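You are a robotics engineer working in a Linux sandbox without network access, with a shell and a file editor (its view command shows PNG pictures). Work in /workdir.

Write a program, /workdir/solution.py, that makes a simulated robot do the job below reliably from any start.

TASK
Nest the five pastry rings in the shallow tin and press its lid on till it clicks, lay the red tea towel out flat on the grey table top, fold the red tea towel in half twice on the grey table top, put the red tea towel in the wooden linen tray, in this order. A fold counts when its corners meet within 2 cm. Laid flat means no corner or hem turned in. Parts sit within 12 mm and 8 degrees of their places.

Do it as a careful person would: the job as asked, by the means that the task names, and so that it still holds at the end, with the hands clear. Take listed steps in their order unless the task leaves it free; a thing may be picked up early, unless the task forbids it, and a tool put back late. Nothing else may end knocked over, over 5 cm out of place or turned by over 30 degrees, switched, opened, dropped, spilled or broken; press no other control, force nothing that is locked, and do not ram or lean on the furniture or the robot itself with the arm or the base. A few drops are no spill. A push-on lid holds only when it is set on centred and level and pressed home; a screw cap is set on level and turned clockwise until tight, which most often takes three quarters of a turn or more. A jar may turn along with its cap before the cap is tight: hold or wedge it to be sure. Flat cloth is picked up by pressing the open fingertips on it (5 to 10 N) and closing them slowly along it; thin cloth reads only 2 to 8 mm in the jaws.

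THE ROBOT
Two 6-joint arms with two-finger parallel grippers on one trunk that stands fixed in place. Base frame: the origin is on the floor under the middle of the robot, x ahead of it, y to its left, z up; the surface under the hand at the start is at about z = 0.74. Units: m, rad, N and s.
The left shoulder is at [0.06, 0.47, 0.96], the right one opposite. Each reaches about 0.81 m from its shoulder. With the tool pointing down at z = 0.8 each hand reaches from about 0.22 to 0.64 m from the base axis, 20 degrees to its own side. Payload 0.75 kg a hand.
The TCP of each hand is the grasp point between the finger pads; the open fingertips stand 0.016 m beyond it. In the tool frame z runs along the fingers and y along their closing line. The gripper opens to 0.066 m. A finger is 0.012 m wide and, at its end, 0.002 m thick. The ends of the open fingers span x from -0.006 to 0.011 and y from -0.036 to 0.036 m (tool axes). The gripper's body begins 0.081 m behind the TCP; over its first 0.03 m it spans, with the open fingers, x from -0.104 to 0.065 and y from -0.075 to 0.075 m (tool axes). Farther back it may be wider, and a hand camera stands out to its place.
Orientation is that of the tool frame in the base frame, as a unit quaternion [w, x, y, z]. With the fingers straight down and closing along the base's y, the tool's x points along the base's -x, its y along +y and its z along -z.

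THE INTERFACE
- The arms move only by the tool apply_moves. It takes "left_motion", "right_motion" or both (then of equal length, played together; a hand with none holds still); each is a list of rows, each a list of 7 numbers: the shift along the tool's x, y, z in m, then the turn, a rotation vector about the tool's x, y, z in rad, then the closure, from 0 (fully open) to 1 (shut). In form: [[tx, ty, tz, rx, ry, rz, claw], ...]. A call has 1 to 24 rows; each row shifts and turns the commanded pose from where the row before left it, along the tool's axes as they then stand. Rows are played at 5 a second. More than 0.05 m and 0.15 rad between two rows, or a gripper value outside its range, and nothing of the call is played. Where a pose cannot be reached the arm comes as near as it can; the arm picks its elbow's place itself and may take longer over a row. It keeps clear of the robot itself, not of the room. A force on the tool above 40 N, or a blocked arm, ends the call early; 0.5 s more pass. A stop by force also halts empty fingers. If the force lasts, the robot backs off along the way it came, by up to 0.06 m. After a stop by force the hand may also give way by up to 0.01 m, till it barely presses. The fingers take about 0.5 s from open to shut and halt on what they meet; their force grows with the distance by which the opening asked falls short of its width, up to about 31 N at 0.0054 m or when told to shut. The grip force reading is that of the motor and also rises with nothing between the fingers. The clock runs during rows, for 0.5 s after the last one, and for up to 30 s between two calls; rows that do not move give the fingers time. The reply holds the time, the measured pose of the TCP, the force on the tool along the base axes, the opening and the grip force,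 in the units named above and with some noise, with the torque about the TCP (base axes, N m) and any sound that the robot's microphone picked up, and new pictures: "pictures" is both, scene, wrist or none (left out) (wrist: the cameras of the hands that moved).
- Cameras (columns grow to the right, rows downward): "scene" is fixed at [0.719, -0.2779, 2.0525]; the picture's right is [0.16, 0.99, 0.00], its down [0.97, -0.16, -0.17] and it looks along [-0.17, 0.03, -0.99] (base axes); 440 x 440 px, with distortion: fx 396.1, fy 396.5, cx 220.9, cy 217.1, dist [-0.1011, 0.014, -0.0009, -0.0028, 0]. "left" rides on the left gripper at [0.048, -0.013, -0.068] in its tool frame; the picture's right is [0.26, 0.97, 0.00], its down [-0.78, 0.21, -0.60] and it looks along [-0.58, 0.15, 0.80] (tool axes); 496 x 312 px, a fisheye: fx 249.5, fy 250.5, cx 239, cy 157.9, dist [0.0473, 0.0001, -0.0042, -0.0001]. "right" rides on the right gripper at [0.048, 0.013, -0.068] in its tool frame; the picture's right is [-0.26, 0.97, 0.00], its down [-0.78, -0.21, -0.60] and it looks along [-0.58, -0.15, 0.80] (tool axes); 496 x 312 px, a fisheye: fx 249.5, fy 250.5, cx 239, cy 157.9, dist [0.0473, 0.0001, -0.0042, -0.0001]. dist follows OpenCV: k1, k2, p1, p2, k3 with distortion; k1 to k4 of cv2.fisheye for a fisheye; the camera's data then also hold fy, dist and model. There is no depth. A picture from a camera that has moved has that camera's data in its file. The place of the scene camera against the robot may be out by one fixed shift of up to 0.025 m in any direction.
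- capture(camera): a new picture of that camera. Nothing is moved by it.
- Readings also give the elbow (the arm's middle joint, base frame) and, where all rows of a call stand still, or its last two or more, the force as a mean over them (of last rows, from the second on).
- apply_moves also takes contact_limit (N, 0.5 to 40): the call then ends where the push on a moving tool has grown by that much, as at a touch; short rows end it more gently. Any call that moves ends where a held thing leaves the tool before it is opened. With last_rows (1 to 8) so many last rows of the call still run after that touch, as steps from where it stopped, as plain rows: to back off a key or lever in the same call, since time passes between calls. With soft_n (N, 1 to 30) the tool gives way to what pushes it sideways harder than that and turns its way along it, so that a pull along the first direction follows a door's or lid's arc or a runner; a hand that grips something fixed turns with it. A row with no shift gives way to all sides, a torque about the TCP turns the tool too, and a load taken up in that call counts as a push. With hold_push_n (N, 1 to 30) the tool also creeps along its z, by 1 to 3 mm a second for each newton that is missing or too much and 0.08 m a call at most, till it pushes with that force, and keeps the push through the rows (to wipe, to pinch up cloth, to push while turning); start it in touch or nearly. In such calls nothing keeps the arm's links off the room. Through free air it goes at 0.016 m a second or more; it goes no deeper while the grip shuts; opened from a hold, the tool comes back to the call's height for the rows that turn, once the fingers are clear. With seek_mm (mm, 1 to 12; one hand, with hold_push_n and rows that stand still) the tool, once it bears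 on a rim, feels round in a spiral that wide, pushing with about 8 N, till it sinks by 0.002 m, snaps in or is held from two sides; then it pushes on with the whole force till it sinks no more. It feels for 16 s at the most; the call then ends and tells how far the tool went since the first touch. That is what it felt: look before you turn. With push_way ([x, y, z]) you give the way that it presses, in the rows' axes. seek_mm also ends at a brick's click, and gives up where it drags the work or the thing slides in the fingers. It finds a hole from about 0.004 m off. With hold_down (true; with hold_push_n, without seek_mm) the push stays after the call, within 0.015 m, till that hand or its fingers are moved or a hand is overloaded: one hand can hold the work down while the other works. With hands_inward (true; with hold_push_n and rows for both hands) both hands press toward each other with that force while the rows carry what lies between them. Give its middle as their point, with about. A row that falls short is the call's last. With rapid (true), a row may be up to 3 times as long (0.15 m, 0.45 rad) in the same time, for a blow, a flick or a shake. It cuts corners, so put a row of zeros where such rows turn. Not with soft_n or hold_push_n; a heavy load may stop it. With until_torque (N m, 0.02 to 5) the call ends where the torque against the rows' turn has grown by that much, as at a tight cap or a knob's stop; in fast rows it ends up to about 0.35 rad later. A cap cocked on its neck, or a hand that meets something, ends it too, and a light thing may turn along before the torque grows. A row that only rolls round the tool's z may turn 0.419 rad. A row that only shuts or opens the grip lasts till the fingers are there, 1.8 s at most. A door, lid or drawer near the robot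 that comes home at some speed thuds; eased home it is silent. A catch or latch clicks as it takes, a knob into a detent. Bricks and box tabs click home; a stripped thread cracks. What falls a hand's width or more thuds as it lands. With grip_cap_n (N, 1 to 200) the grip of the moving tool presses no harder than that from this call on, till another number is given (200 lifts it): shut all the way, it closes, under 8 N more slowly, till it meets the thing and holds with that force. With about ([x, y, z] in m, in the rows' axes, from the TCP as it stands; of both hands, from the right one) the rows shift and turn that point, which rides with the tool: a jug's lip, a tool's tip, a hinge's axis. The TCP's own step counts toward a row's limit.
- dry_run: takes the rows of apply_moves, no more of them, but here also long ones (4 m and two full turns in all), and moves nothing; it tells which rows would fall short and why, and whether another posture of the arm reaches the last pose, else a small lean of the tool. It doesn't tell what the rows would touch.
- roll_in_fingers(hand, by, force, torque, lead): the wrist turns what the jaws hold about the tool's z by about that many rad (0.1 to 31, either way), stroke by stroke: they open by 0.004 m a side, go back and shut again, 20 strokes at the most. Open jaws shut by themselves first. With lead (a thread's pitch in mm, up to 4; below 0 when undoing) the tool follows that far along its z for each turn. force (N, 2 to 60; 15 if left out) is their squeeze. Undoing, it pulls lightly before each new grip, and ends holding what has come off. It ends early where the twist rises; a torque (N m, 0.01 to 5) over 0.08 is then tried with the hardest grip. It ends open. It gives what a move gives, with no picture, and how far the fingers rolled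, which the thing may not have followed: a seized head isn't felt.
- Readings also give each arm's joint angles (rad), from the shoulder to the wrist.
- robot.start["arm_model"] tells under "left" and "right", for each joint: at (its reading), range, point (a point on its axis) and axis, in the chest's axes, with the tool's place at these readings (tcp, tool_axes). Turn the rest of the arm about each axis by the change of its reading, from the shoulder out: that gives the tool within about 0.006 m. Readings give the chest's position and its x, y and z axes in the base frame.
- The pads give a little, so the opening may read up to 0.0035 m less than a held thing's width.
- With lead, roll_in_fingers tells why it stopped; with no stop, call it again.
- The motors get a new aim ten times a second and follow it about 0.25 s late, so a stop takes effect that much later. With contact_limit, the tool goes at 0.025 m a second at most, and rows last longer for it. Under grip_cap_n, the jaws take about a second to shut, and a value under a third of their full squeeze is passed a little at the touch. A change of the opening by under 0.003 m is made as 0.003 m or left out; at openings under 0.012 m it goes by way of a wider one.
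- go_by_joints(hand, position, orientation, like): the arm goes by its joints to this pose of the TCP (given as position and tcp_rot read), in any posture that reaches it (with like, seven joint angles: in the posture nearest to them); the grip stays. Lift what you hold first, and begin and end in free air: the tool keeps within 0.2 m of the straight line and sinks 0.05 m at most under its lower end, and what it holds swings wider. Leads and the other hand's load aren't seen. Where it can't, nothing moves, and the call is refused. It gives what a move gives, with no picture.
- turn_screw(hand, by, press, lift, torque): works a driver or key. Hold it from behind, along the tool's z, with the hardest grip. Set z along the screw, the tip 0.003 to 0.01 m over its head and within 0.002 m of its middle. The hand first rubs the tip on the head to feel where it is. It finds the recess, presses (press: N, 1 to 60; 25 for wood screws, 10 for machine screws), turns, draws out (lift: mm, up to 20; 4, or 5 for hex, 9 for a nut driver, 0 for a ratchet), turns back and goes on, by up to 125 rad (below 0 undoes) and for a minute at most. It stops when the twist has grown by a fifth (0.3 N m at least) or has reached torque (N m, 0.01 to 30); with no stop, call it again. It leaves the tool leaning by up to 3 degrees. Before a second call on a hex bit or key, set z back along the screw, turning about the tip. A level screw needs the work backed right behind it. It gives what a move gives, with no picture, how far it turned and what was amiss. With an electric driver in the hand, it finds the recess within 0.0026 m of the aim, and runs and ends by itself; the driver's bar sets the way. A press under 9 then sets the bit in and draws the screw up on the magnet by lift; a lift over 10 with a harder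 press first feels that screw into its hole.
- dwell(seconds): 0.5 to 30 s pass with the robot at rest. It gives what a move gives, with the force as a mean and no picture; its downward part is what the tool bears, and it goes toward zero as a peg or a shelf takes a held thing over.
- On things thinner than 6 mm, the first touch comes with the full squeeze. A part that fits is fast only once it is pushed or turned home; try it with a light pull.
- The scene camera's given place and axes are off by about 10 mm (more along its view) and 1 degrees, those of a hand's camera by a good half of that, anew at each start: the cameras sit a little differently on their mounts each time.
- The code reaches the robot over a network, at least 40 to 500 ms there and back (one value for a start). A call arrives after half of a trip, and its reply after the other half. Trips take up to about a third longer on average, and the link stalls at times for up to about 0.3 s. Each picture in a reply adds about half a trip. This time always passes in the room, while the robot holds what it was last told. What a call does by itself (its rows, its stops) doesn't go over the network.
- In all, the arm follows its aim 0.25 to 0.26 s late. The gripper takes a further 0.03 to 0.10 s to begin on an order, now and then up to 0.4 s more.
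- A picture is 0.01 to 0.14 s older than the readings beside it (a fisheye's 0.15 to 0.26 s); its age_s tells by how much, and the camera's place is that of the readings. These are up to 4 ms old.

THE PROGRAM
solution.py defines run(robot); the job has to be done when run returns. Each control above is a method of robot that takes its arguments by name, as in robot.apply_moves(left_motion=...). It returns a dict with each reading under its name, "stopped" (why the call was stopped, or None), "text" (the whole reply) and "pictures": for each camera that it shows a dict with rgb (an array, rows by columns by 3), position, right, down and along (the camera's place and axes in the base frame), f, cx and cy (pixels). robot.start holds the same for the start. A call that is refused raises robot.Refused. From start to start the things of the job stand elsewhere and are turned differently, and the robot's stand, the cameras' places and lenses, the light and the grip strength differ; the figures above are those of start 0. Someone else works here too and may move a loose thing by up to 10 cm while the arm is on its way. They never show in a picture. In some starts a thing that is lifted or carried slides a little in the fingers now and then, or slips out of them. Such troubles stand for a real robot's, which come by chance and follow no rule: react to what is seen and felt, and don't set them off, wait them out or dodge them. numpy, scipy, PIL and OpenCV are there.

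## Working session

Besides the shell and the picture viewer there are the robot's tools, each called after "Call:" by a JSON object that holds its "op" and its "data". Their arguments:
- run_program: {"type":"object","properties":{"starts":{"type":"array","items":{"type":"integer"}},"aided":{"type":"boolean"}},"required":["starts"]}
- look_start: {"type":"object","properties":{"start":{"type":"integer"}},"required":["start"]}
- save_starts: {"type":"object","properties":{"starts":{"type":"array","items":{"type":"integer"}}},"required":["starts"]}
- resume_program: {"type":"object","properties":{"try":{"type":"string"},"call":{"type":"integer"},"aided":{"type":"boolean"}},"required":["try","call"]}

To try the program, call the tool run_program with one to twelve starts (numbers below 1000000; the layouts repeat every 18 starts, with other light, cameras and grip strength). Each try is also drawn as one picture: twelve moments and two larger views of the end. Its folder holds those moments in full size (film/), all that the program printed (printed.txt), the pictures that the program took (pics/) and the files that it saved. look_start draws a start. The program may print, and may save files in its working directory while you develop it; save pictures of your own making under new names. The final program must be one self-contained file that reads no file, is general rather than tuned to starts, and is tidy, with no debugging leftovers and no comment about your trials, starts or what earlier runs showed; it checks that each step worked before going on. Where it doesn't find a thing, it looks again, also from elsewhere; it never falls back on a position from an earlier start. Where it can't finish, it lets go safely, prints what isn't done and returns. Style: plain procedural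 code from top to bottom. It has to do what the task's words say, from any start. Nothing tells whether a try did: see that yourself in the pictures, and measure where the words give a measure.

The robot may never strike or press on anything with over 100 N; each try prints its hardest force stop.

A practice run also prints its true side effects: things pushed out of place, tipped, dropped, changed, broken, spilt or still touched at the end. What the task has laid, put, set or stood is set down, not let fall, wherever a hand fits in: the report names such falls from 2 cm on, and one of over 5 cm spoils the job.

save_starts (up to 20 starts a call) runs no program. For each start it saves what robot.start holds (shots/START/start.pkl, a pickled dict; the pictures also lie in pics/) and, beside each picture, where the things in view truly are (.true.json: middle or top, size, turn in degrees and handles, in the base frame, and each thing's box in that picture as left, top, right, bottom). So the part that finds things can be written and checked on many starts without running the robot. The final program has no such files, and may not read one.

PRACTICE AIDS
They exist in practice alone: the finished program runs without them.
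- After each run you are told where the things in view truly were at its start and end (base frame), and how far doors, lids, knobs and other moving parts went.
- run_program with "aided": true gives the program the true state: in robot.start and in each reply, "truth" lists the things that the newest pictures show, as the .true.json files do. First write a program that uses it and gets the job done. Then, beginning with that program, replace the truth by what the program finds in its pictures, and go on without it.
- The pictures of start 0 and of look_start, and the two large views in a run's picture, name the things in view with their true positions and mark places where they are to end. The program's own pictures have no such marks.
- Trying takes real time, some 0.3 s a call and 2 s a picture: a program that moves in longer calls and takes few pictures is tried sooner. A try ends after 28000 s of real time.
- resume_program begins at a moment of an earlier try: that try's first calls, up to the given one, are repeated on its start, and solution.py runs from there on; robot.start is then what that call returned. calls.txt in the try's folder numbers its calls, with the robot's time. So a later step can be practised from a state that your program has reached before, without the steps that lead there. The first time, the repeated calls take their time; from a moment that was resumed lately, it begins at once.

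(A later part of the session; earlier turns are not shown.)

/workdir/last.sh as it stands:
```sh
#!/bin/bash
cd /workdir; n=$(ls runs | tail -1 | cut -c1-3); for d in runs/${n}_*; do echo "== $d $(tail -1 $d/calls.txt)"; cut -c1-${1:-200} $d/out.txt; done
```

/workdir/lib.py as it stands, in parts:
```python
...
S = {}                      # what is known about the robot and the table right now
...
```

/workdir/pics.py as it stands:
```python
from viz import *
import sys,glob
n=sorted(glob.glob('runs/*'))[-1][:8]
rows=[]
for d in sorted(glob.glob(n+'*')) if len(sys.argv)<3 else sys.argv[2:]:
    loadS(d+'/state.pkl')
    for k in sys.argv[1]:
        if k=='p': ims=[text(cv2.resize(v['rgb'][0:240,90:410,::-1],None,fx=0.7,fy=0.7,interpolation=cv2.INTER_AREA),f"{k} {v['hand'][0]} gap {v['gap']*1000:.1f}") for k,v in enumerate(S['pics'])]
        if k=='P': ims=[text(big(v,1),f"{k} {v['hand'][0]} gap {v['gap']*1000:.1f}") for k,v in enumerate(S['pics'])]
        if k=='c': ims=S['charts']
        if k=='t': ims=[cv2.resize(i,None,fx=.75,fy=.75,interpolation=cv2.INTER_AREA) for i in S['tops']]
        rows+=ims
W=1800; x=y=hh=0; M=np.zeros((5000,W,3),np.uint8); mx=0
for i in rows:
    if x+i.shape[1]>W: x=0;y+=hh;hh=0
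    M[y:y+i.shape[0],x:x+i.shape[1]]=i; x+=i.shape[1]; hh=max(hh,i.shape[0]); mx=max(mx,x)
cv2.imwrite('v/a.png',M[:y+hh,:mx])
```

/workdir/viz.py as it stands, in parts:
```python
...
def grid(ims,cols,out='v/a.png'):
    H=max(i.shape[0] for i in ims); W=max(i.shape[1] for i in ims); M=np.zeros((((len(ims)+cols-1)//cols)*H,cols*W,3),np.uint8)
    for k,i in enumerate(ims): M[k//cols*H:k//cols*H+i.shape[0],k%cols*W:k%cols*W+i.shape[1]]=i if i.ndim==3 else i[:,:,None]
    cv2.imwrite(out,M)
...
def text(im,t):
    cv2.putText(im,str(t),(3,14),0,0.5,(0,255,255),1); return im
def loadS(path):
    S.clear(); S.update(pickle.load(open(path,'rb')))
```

```bash
cd /workdir; ./last.sh 200 | grep -v -e saved -e rejoin -e corner; python3 pics.py p
```

```text
== runs/062_start7 202 373.6 s apply_moves
[307.2] variant 0
[333.2] rock left first -0.72 want -1.16 got -1.31 [0.746  0.7499] [0.7497 0.7472] 2 off [ 6.5 -7.1  1.5] [4.8, -4.3, 11.1] [0.03, 0.37, 0.04]
[333.2] rock right first -0.56 want -1.92 got -1.77 [0.7434 0.7464] [0.7484 0.7454] 2 off [ 4.9  6.4 -0.5] [-5.1, -10.6, 10.1] [-0.08, -0.13, 0.11]
[337.5] shut left 0.0036 14.7 inner finger moved -4.6
[337.5] shut right 0.004 4.9 inner finger moved -0.6
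[343.0] pinched A-D [-22.  -3.   7.] B-C [3. 4. 2.] C [ 0.271 -0.289  0.741] D [0.317 0.019 0.793] top 0.807 open 0.46 mid [0.398, -0.127] gaps [0.0032, 0.0025]
[343.0] [-0.0248 -0.0077  0.0139] [-0.0028 -0.0047  0.0069]
[343.0] {'left': np.float64(0.49534570836900976), 'right': np.float64(0.3198295514585501)}
[343.0] slack [np.float64(0.1), np.float64(-0.05)]
[347.8] dragged A-D [-20.  13.   7.] B-C [2. 4. 2.] C [ 0.3   -0.187  0.741] D [0.317 0.055 0.886] top 0.902 open 0.37 mid [0.415, -0.039] gaps [0.0032, 0.0023]
[347.8] [[0.297, 0.068, 0.893], [0.302, -0.183, 0.743], [0.3, -0.187, 0.741], [0.317, 0.055, 0.886]]
[347.8] slack [np.float64(0.14), np.float64(0.39)]
[351.6] near A-D [-22.   8.  11.] B-C [2. 4. 2.] C [ 0.301 -0.178  0.741] D [ 0.316 -0.099  0.85 ] top 0.861 open 0.26 mid [0.418, -0.092] gaps [0.0032, 0.0025]
[356.2] left [ 0.0012 -0.0014  0.0021] 52.19219196040137 right z [ 0.0046  0.6482 -0.7615]
[356.2] over A-D [-23.   3.  12.] B-C [2. 2. 2.] C [ 0.3   -0.178  0.741] D [ 0.336 -0.157  0.777] top 0.806 open 0.24 mid [0.423, -0.116] gaps [0.0032, 0.0025]
[356.2] [[0.313, -0.154, 0.789], [0.302, -0.176, 0.743], [0.3, -0.178, 0.741], [0.336, -0.157, 0.777]]
[359.9] open A-D [-33. -39.  13.] B-C [3. 2. 2.] C [ 0.3   -0.178  0.741] D [ 0.353 -0.159  0.768] top 0.786 open 0.24 mid [0.423, -0.119] gaps [0.05, 0.0502]
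[364.0] fold 2 A-D [   9. -115.   15.] B-C [2. 2. 2.] C [ 0.3   -0.178  0.741] D [ 0.315 -0.097  0.754] top 0.784 open 0.24 mid [0.423, -0.119] gaps [0.05, 0.0502]
[364.0] [[0.324, -0.212, 0.769], [0.302, -0.176, 0.743], [0.3, -0.178, 0.741], [0.315, -0.097, 0.754]] 0.116
```

View /workdir/v/a.png

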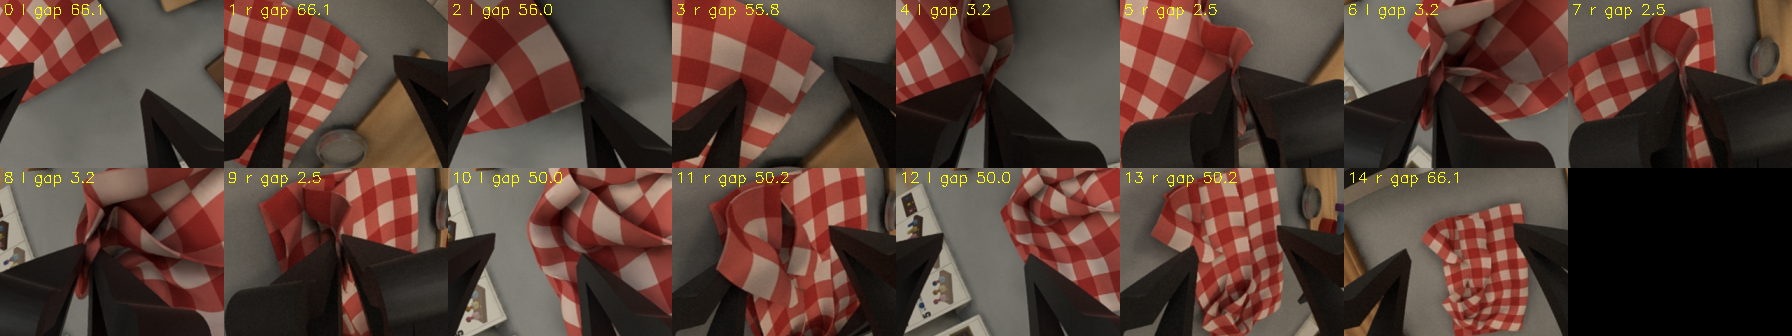

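```bash
cd /workdir && cat exp/e30.py exp/e31.py; python3 - <<'E'
from viz import *
ims=[]
for d,k,box in (('054',5,(10,150,160,320)),('054',11,(0,140,160,320)),('062',11,(20,200,150,350)),('062',6,(20,160,170,330)),('062',10,(0,200,190,420)),('059',5,(10,190,160,340))):
    loadS(f'runs/{d}_start7/state.pkl')
    v=S['pics'][k]; im=v['rgb'][box[0]:box[1],box[2]:box[3],::-1]
    im=(255*(im/255.)**0.7).astype(np.uint8)
    ims.append(text(cv2.resize(im,(580,500),interpolation=cv2.INTER_CUBIC),f'{d} {k}'))
grid(ims,3)
E
```

```text
def run(robot):
    rejoin(robot, '047_start7'); fresh()
    z = S['table'] = 0.742; y = -0.12
    travel({'left': [(np.array([0.48, 0.1, 0.9]), hand_axes(-45))], 'right': [(np.array([0.28, -0.05, 0.9]), hand_axes(-45))]})
    for width, inset, near in ((0.044, 0.016, 1), (0.050, 0.014, 1), (0.044, 0.012, 0), (0.054, 0.014, 0), (0.044, 0.020, 0), (0.044, 0.012, 1)):
        t = truth()['red tea towel']; c = np.array(t['own_corners'])
        grips = {}
        for h, guess, inward, side in (('left', np.array([0.52, 0.05, z]), -135, 90), ('right', at_height(c[0], z), -45, 90) if near else ('right', at_height(c[1], z), 45, -90)):
            corner, a, b, score = look_at_corner(h, guess, inward, side, z + (0.008 if h == 'left' else 0.003))
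            d = (a + b) / 2
            p = at_height(corner, z + 0.003) + (inset + width / 2) * level(d)
            grips[h] = (p, corner_axes(h, p, d, side))
        pinch_all(grips, width)
        go_tips({h: [(p + 0.05 * UP, R)] for h, (p, R) in grips.items()}, speed=0.08, rest=1)
        c = np.array(truth()['red tea towel']['own_corners']); look('left'); look('right')
        ks = (0, 3) if near else (1, 2)
        print('RESULT', width, inset, near, [gap(h) for h in HANDS], [((c[k] - tips('right')) * 1000).round() for k in ks])
        go_tips({h: [(p + 0.022 * UP, R)] for h, (p, R) in grips.items()}, speed=0.08, rest=1)
        jaws({h: 0.05 for h in HANDS}, rows=3)
        go_tips({h: [(p + 0.1 * UP, R)] for h, (p, R) in grips.items()}, speed=0.12)
        c = pairs('RESULT   released'); print('RESULT   out', [((c[k] - grips['right'][0]) * 1000).round() for k in ks])
    snap(); save(); savelog()
def run(robot):
    rejoin(robot, '047_start7'); fresh(); n = variant()
    z = S['table'] = 0.742; y = -0.12
    travel({'left': [(np.array([0.3, 0.05, 0.9]), hand_axes(0))], 'right': [(np.array([0.3, -0.28, 0.9]), hand_axes(0))]})
    for width, inset, diagonal in [((0.048, -0.004, 1), (0.048, -0.004, 1)), ((0.044, -0.005, 0), (0.044, -0.005, 0))][n]:
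        t = truth()['red tea towel']; c = np.array(t['own_corners'])
        grips = {}
        for h, k in (('left', 3), ('right', 2)):
            corner, a, b, score = look_at_corner(h, at_height(c[k], z), -45 * SIDE[h], 90 * SIDE[h], z + 0.003)
            if h == 'right': a, b = b, a
            d = (a + b) / 2 if diagonal else a
            p = at_height(corner, z + 0.003) + (inset + width / 2) * level(d) + (0 if diagonal else 0.016 * level(b))
            grips[h] = (p, corner_axes(h, p, d, 90 * SIDE[h]), level(d))
        here = gather(grips, width)
        c = np.array(truth()['red tea towel']['own_corners']); look('left'); look('right')
        print('RESULT', width, inset, diagonal, [gap(h) for h in HANDS], [((c[k] - tips(h)) * 1000).round() for k, h in ((0, 'left'), (3, 'left'), (1, 'right'), (2, 'right'))])
        go_tips({h: [(here[h] - 0.015 * d + 0.02 * UP, R)] for h, (p, R, d) in grips.items()}, speed=0.08, rest=1)
        jaws({h: 0.05 for h in HANDS}, rows=3)
        go_tips({h: [(p + 0.1 * UP, R)] for h, (p, R, d) in grips.items()}, speed=0.12)
        c = pairs('RESULT   released')
    snap(); save(); savelog()
```

View /workdir/v/a.png

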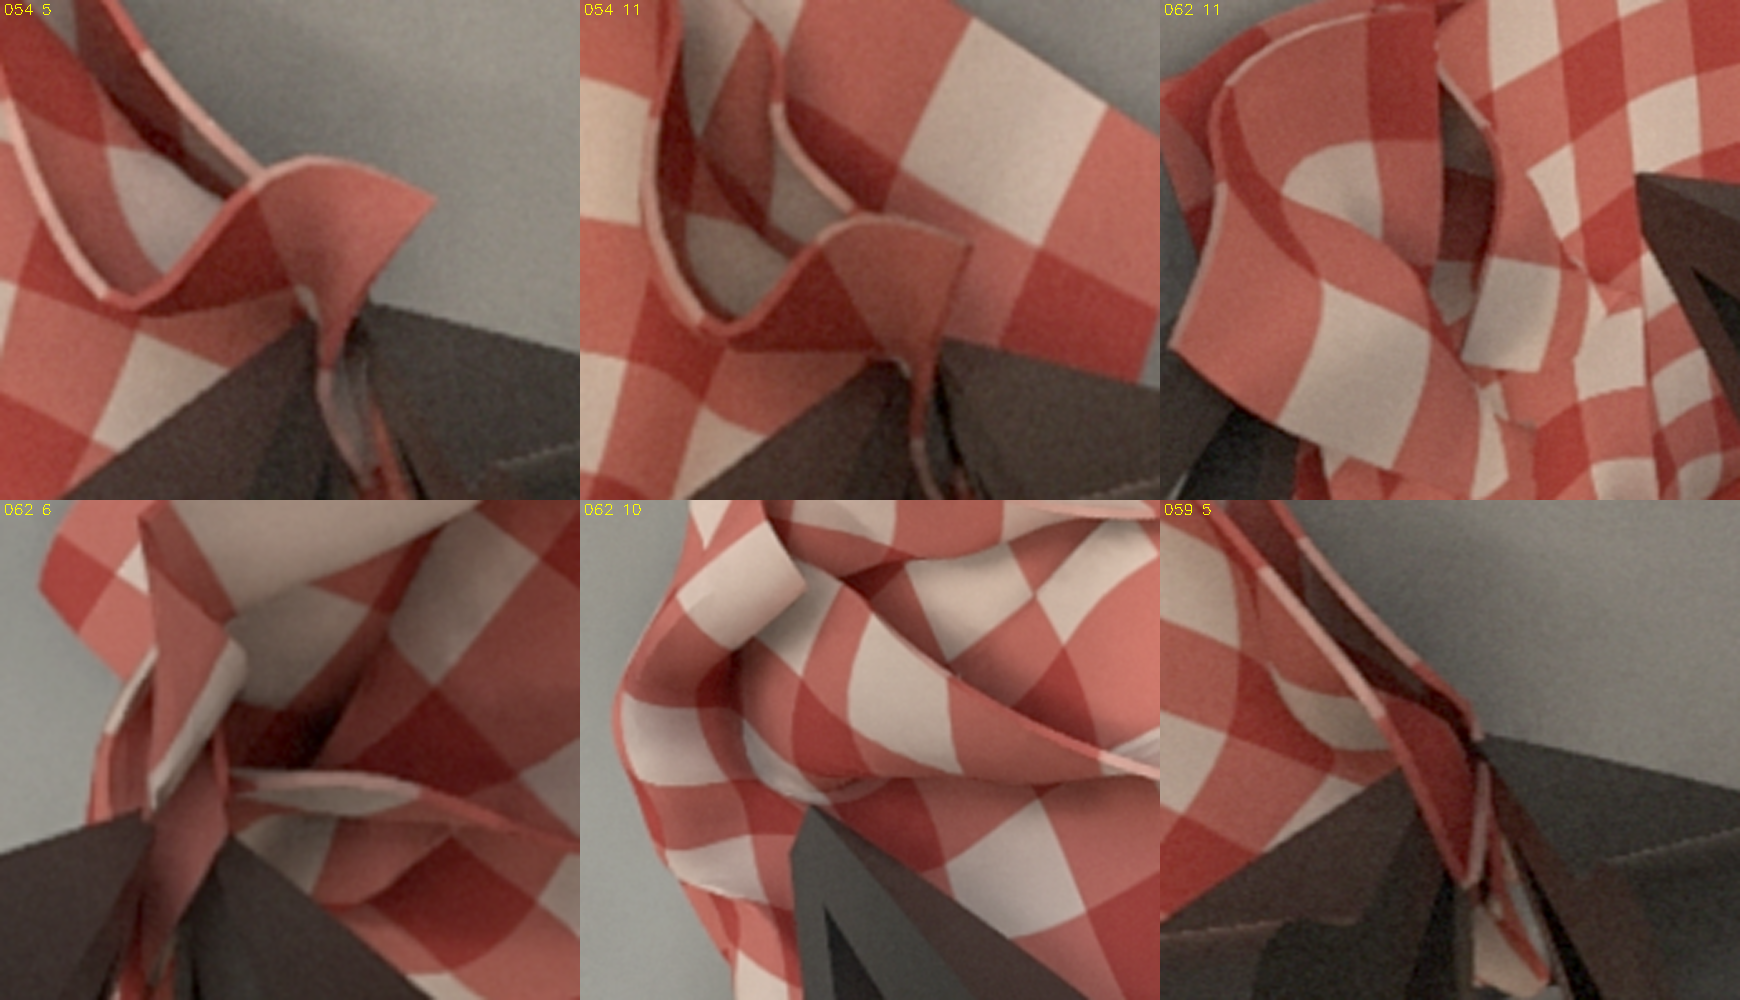

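```bash
cd /workdir && ls && wc -l src/*.py exp/cloth*.py exp/dev.py exp/view.py && cat src/10_base.py
```

```text
__pycache__
ba.py
build.sh
cal
cam.py
exp
last.sh
lib.py
mont.py
pics
pics.py
runs
sc.py
shots
show.py
solution.py
src
start0
t1.py
t10.py
t11.py
t2.py
t20.py
t21.py
t22.py
t23.py
t24.py
t25.py
t26.py
t3.py
t30.py
t31.py
t32.py
t33.py
t34.py
t35.py
t36.py
t4.py
t5.py
t6.py
t7.py
t8.py
t9.py
tab.py
up.py
v
variant
viz.py
  156 src/10_base.py
  119 src/20_motion.py
   75 src/30_camera.py
  141 src/40_calib.py
   71 exp/cloth0.py
  163 exp/cloth1.py
   49 exp/cloth2.py
   78 exp/cloth3.py
   22 exp/cloth4.py
   22 exp/cloth5.py
   18 exp/cloth6.py
   55 exp/cloth7.py
   60 exp/dev.py
   24 exp/view.py
 1053 total
"""Nest the pastry rings in the tin, press its lid on, then spread, fold and put away the tea towel."""
import cv2
import numpy as np
from scipy import ndimage, sparse
from scipy.linalg import block_diag
from scipy.optimize import least_squares
from scipy.sparse.csgraph import connected_components
from scipy.spatial.transform import Rotation

HANDS = ('left', 'right')
SIDE = {'left': 1.0, 'right': -1.0}
UP = np.array([0.0, 0.0, 1.0])
JAW = 0.066                 # widest opening
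TIP = 0.016                 # fingertips beyond the TCP
UPPER_ARM = np.array([0.05955, 0.0, 0.3])
FOREARM = 0.3
WRIST = 0.1998
JOINT_LOW = np.array([-2.9, -1.7, 0.25, -2.9, 0.25, -2.9])
JOINT_HIGH = np.array([2.9, 1.195, 3.0, 2.9, 2.15, 2.9])
MID_POSTURE = np.array([0.7, 0.4, 1.4, 0.0, 1.4, 0.7])

S = {}                      # what is known about the robot and the table right now


class Trouble(Exception):
    """A step could not be done."""


# ---------------------------------------------------------------- geometry

def unit(v):
    v = np.asarray(v, float)
    return v / np.maximum(np.linalg.norm(v, axis=-1, keepdims=True), 1e-12)


def norm(v):
    return np.linalg.norm(v, axis=-1)


def rot(v):
    return cv2.Rodrigues(np.asarray(v, float))[0]


def rotvec(R):
    return Rotation.from_matrix(R).as_rotvec()


def rot_z(a):
    c, s = np.cos(a), np.sin(a)
    return np.array([[c, -s, 0], [s, c, 0], [0, 0, 1.0]])


def rot_y(a):
    c, s = np.cos(a), np.sin(a)
    return np.array([[c, 0, s], [0, 1.0, 0], [-s, 0, c]])


def swing(a, b):
    """The smallest turn that takes direction a to direction b."""
    axis = np.cross(a, b)
    return rot(unit(axis) * np.arctan2(norm(axis), np.dot(a, b)))


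def degrees_between(a, b):
    return np.degrees(np.arccos(np.clip(unit(a) @ unit(b), -1, 1)))


def heading(v):
    return np.degrees(np.arctan2(v[1], v[0]))


def level(degrees):
    """The level direction with this heading."""
    return np.array([np.cos(np.radians(degrees)), np.sin(np.radians(degrees)), 0.0])


def at_height(p, z):
    return np.array([p[0], p[1], z])


def hand_axes(yaw=0.0, tilt=0.0, roll=0.0):
    """Fingers down and camera facing heading yaw; tilt swings the fingertips forward (degrees)."""
    return rot_z(np.radians(yaw)) @ rot_y(-np.radians(tilt)) @ rot([np.radians(roll), 0, 0]) @ np.diag([-1.0, 1.0, -1.0])


# ---------------------------------------------------------------- arm model

def shoulder(h):
    return np.array([0.06, 0.47 * SIDE[h], 0.96])


def forward(h, q):
    """Tool pose of the ideal arm at joint angles q."""
    s = -SIDE[h]
    upper = rot_z(s * q[0]) @ rot_y(q[1])
    fore = upper @ rot_y(q[2])
    R = fore @ rot_z(s * q[3]) @ rot_y(q[4]) @ rot_z(s * q[5])
    return shoulder(h) + upper @ UPPER_ARM + FOREARM * fore[:, 2] + WRIST * R[:, 2], R


def inverse(h, p, R):
    """Joint angles of the ideal arm, elbow up; the arm is stretched toward a pose that is too far."""
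    s = -SIDE[h]
    w = p - WRIST * R[:, 2] - shoulder(h)
    turn = np.arctan2(w[1], w[0])
    length, crook = norm(UPPER_ARM), np.arctan2(UPPER_ARM[0], UPPER_ARM[2])
    bend = np.arccos(np.clip((w @ w - length ** 2 - FOREARM ** 2) / (2 * length * FOREARM), -1, 1))
    lean = np.arctan2(np.hypot(w[0], w[1]), w[2]) - np.arctan2(FOREARM * np.sin(bend), length + FOREARM * np.cos(bend))
    M = (rot_z(turn) @ rot_y(lean + bend)).T @ R
    return np.array([s * turn, lean - crook, bend + crook, s * np.arctan2(M[1, 2], M[0, 2]),
                     np.arccos(np.clip(M[2, 2], -1, 1)), s * np.arctan2(M[2, 1], -M[2, 0])])


def true_tool(h, q, errors):
    """Tool pose at read joint angles q. errors: joint zeros, camera mount, arm base, joint gains (6 each)."""
    p, R = forward(h, q + errors[:6] + errors[18:24] * (q - MID_POSTURE))
    B = rot(errors[15:18])
    return shoulder(h) + errors[12:15] + B @ (p - shoulder(h)), B @ R


def true_camera(h, q, errors):
    p, R = true_tool(h, q, errors)
    place, axes = S['mount'][h]
    return p + R @ (place + errors[6:9]), R @ rot(errors[9:12]) @ axes


def joints_for(h, p, R):
    """The joint readings at which the tool truly has this pose."""
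    e = S['errors'][h]
    B = rot(e[15:18])
    q = inverse(h, shoulder(h) + B.T @ (p - shoulder(h) - e[12:15]), B.T @ R)
    return (q - e[:6] + e[18:24] * MID_POSTURE) / (1 + e[18:24])


def slack(h, p, R):
    """How far the joints stay from their ends at this pose (rad); below 0 it is out of reach."""
    q = joints_for(h, p, R)
    return min(np.min(q - JOINT_LOW), np.min(JOINT_HIGH - q))


def read_pose(h):
    w, x, y, z = S['reading'][h + '_tcp_rot']
    return np.array(S['reading'][h + '_position'], float), Rotation.from_quat([x, y, z, w]).as_matrix()


def read_joints(h):
    return inverse(h, *read_pose(h))


def tool(h):
    """Where the tool truly is."""
    return true_tool(h, read_joints(h), S['errors'][h])


def gap(h):
    return S['reading'][h + '_finger_gap']
```

```bash
cd /workdir && cat src/20_motion.py src/30_camera.py
```

```text
# ---------------------------------------------------------------- moving

def call(control, **arguments):
    reply = getattr(S['robot'], control)(**arguments)
    S['reading'] = {**S['reading'], **reply}
    return reply


def play(paths, claws=None, pictures=None, **options):
    """Send the hands through lists of commanded poses, one pose a row. Returns the last reply."""
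    count = len(next(iter(paths.values())))
    for first in range(0, count, 24):
        motions = {}
        for h, poses in paths.items():
            rows = []
            for k in range(first, min(first + 24, count)):
                (p0, R0), (p, R) = S['command'][h], poses[k]
                if claws and h in claws:
                    S['claw'][h] = float(np.clip(claws[h][k], 0, 1))
                rows.append([float(v) for v in (*(R0.T @ (p - p0)), *rotvec(R0.T @ R), S['claw'][h])])
                S['command'][h] = (p, R)
            motions[h + '_motion'] = rows
        if pictures and first + 24 >= count:
            options['pictures'] = pictures
        reply = call('apply_moves', **motions, **options)
        if reply['stopped'] or 'out of reach' in reply['text']:
            print('a move fell short:', reply['stopped'] or [reply[k] for k in reply if 'out of reach' in k])
            for h in paths:
                S['command'][h] = read_pose(h)
                S['adrift'].add(h)
            break
    return reply


def between(a, b, t):
    return a[0] + t * (b[0] - a[0]), a[1] @ rot(t * rotvec(a[1].T @ b[1]))


def eased(routes, speed, spin=0.6):
    """Rows along routes of commanded poses, with a soft start and end so that the arm does not overshoot."""
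    cost = np.max([[max(norm(b[0] - a[0]) / speed, norm(rotvec(a[1].T @ b[1])) / spin, 1e-6)
                    for a, b in zip(route, route[1:])] for route in routes.values()], axis=0)
    marks = np.r_[0, np.cumsum(cost)] / 0.2
    for count in range(1, 400):
        k = np.arange(count)
        pace = np.minimum(1.0, np.minimum((k + 1) / 2.5, ((count - k) / 4.0) ** 1.5))
        if pace.sum() >= marks[-1]:
            break
    places = np.interp(np.cumsum(pace) / pace.sum() * marks[-1], marks, np.arange(len(marks)))
    index = np.minimum(places.astype(int), len(cost) - 1)
    return {h: [between(route[i], route[i + 1], t - i) for i, t in zip(index, places)] for h, route in routes.items()}


def friction_lead(h, q, ways):
    """How far the command must lie beyond q for the joints to get there, moving these ways (-1 to 1)."""
    load = 1.0 + 2.6 * np.sin(q[1]) + 1.0 * np.sin(q[1] + q[2])
    rising = np.array([-0.006, -0.008 * load, -0.008, -0.006, -0.007, -0.006])
    sinking = np.array([0.006, 0.007, 0.012, 0.006, 0.007, 0.006])
    share = (np.clip(ways, -1, 1) + 1) / 2
    learned = S['lead'][h]
    return (1 - share) * (rising + learned[0]) + share * (sinking + learned[1])


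def travel(ways, speed=0.22, claws=None, rest=0, **options):
    """Take the hands through lists of true poses (of equal length)."""
    routes, ends = {}, {}
    for h, poses in ways.items():
        before, last = read_joints(h), tool(h)
        routes[h] = [S['command'][h]]
        for pose in poses:
            q = joints_for(h, *pose)
            share = min(1.0, 0.03 / max(norm(pose[0] - last[0]), 0.2 * norm(rotvec(last[1].T @ pose[1])), 1e-6))
            near = before if share == 1.0 else joints_for(h, *between(pose, last, share))
            way = np.clip((q - near) / 0.0012, -1, 1)
            routes[h].append(forward(h, q + friction_lead(h, q, way)))
            before, last = q, pose
        ends[h] = (q, way)
    paths = {h: path + path[-1:] * rest for h, path in eased(routes, speed).items()}
    count = len(next(iter(paths.values())))
    reply = play(paths, {h: [c] * count for h, c in (claws or {}).items()}, **options)
    S['last aim'] = ends
    return reply


def move(h, p, R, claw=None, **options):
    return travel({h: [(np.asarray(p, float), R)]}, claws=None if claw is None else {h: claw}, **options)


def settle(h, p, R, within=0.0008, tries=3, **options):
    """Move through free air, then take up what the joints' friction has left over."""
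    for _ in range(tries):
        reply = move(h, p, R, **{'speed': 0.1, **options})
        q, way = S['last aim'][h]
        miss = np.clip(q - read_joints(h), -0.012, 0.012) * (np.abs(way) > 0.9)
        S['lead'][h] += np.array([np.where(way < 0, 0.7, 0.3), np.where(way > 0, 0.7, 0.3)]) * miss
        S['lead'][h] = np.clip(S['lead'][h], -0.025, 0.025)
        if norm(tool(h)[0] - p) < within:
            break
    return reply


def claw_for(width):
    return 1 - min(width, JAW) / JAW


def jaws(widths, rows=3, **options):
    """Open or shut the fingers gradually while the hands stay."""
    claws = {h: list(np.linspace(S['claw'][h], claw_for(w), rows + 1)[1:]) + [claw_for(w)] for h, w in widths.items()}
    return play({h: [S['command'][h]] * (rows + 1) for h in widths}, claws, **options)


def begin(robot):
    S.update(robot=robot, reading=dict(robot.start), adrift=set())
    S['command'] = {h: read_pose(h) for h in HANDS}
    S['claw'] = {h: claw_for(gap(h)) for h in HANDS}
    S['errors'] = {h: np.zeros(24) for h in HANDS}
    S['lead'] = {h: np.zeros((2, 6)) for h in HANDS}


# ---------------------------------------------------------------- hand cameras

def camera_axes(picture):
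    return Rotation.from_matrix(np.array([picture['right'], picture['down'], picture['along']], float).T).as_matrix()


def bearings(view, uv):
    """Directions, in the camera's axes, of pixels of a fisheye picture."""
    k = view['dist']
    x, y = (uv[..., 0] - view['cx']) / view['f'], (uv[..., 1] - view['cy']) / view['fy']
    r = np.maximum(np.hypot(x, y), 1e-9)
    angle = r
    for _ in range(5):
        a = angle * angle
        angle = r / (1 + a * (k[0] + a * (k[1] + a * (k[2] + a * k[3]))))
    return np.stack([np.sin(angle) * x / r, np.sin(angle) * y / r, np.cos(angle)], -1)


def project(view, points):
    """Pixels of points given in the base frame."""
    k = view['dist']
    c = (points - view['place']) @ view['axes']
    r = np.maximum(np.hypot(c[..., 0], c[..., 1]), 1e-9)
    angle = np.minimum(np.arctan2(r, c[..., 2]), 1.6)
    a = angle * angle
    scale = angle * (1 + a * (k[0] + a * (k[1] + a * (k[2] + a * k[3])))) / r
    return np.stack([view['f'] * scale * c[..., 0] + view['cx'], view['fy'] * scale * c[..., 1] + view['cy']], -1)


def on_plane(view, uv, z):
    """Where the rays of these pixels meet the level plane at height z."""
    d = bearings(view, np.asarray(uv, float)) @ view['axes'].T
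    return view['place'] + d * ((z - view['place'][2]) / np.minimum(d[..., 2], -1e-3))[..., None]


def sample(image, uv, outside=0):
    """Values of an image at pixels, interpolated."""
    flat = np.asarray(uv, np.float32).reshape(-1, 2)
    padded = np.resize(flat, ((len(flat) + 511) // 512, 512, 2))
    values = cv2.remap(image, padded, None, cv2.INTER_LINEAR, borderValue=(outside,) * 3)
    return values.reshape(-1, *image.shape[2:])[:len(flat)].reshape(uv.shape[:-1] + image.shape[2:])


def place_view(view):
    """Put a picture where its camera truly was."""
    h = view['hand']
    place, axes = S['mount'][h]
    R = camera_axes(view) @ axes.T
    view['q'] = inverse(h, view['position'] - R @ place, R)
    view['place'], view['axes'] = true_camera(h, view['q'], S['errors'][h])
    view['tool'] = true_tool(h, view['q'], S['errors'][h])
    return view


def raw_view(h, reply):
    if h not in reply.get('pictures', {}):
        reply = call('capture', camera=h)
    return dict(reply['pictures'][h], hand=h, read=read_pose(h), gap=gap(h))


def tint(rgb):
    """Red and blue of each pixel against its green, as logarithms."""
    rgb = cv2.GaussianBlur(rgb.astype(np.float32), (0, 0), 0.7) + 6
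    return np.log(rgb[..., [0, 2]] / rgb[..., 1:2])


def table_tint(views):
    """The tint of the grey table top: the commonest one near neutral."""
    tints = np.concatenate([tint(v['rgb'])[::4, ::4][v['rgb'][::4, ::4, 1] > 60] for v in views])
    middle = np.array([0.05, -0.05])
    for radius in (0.2, 0.15, 0.1, 0.07, 0.05, 0.05, 0.04, 0.04):
        middle = np.median(tints[norm(tints - middle) < radius], axis=0)
    return middle.astype(np.float32)
```

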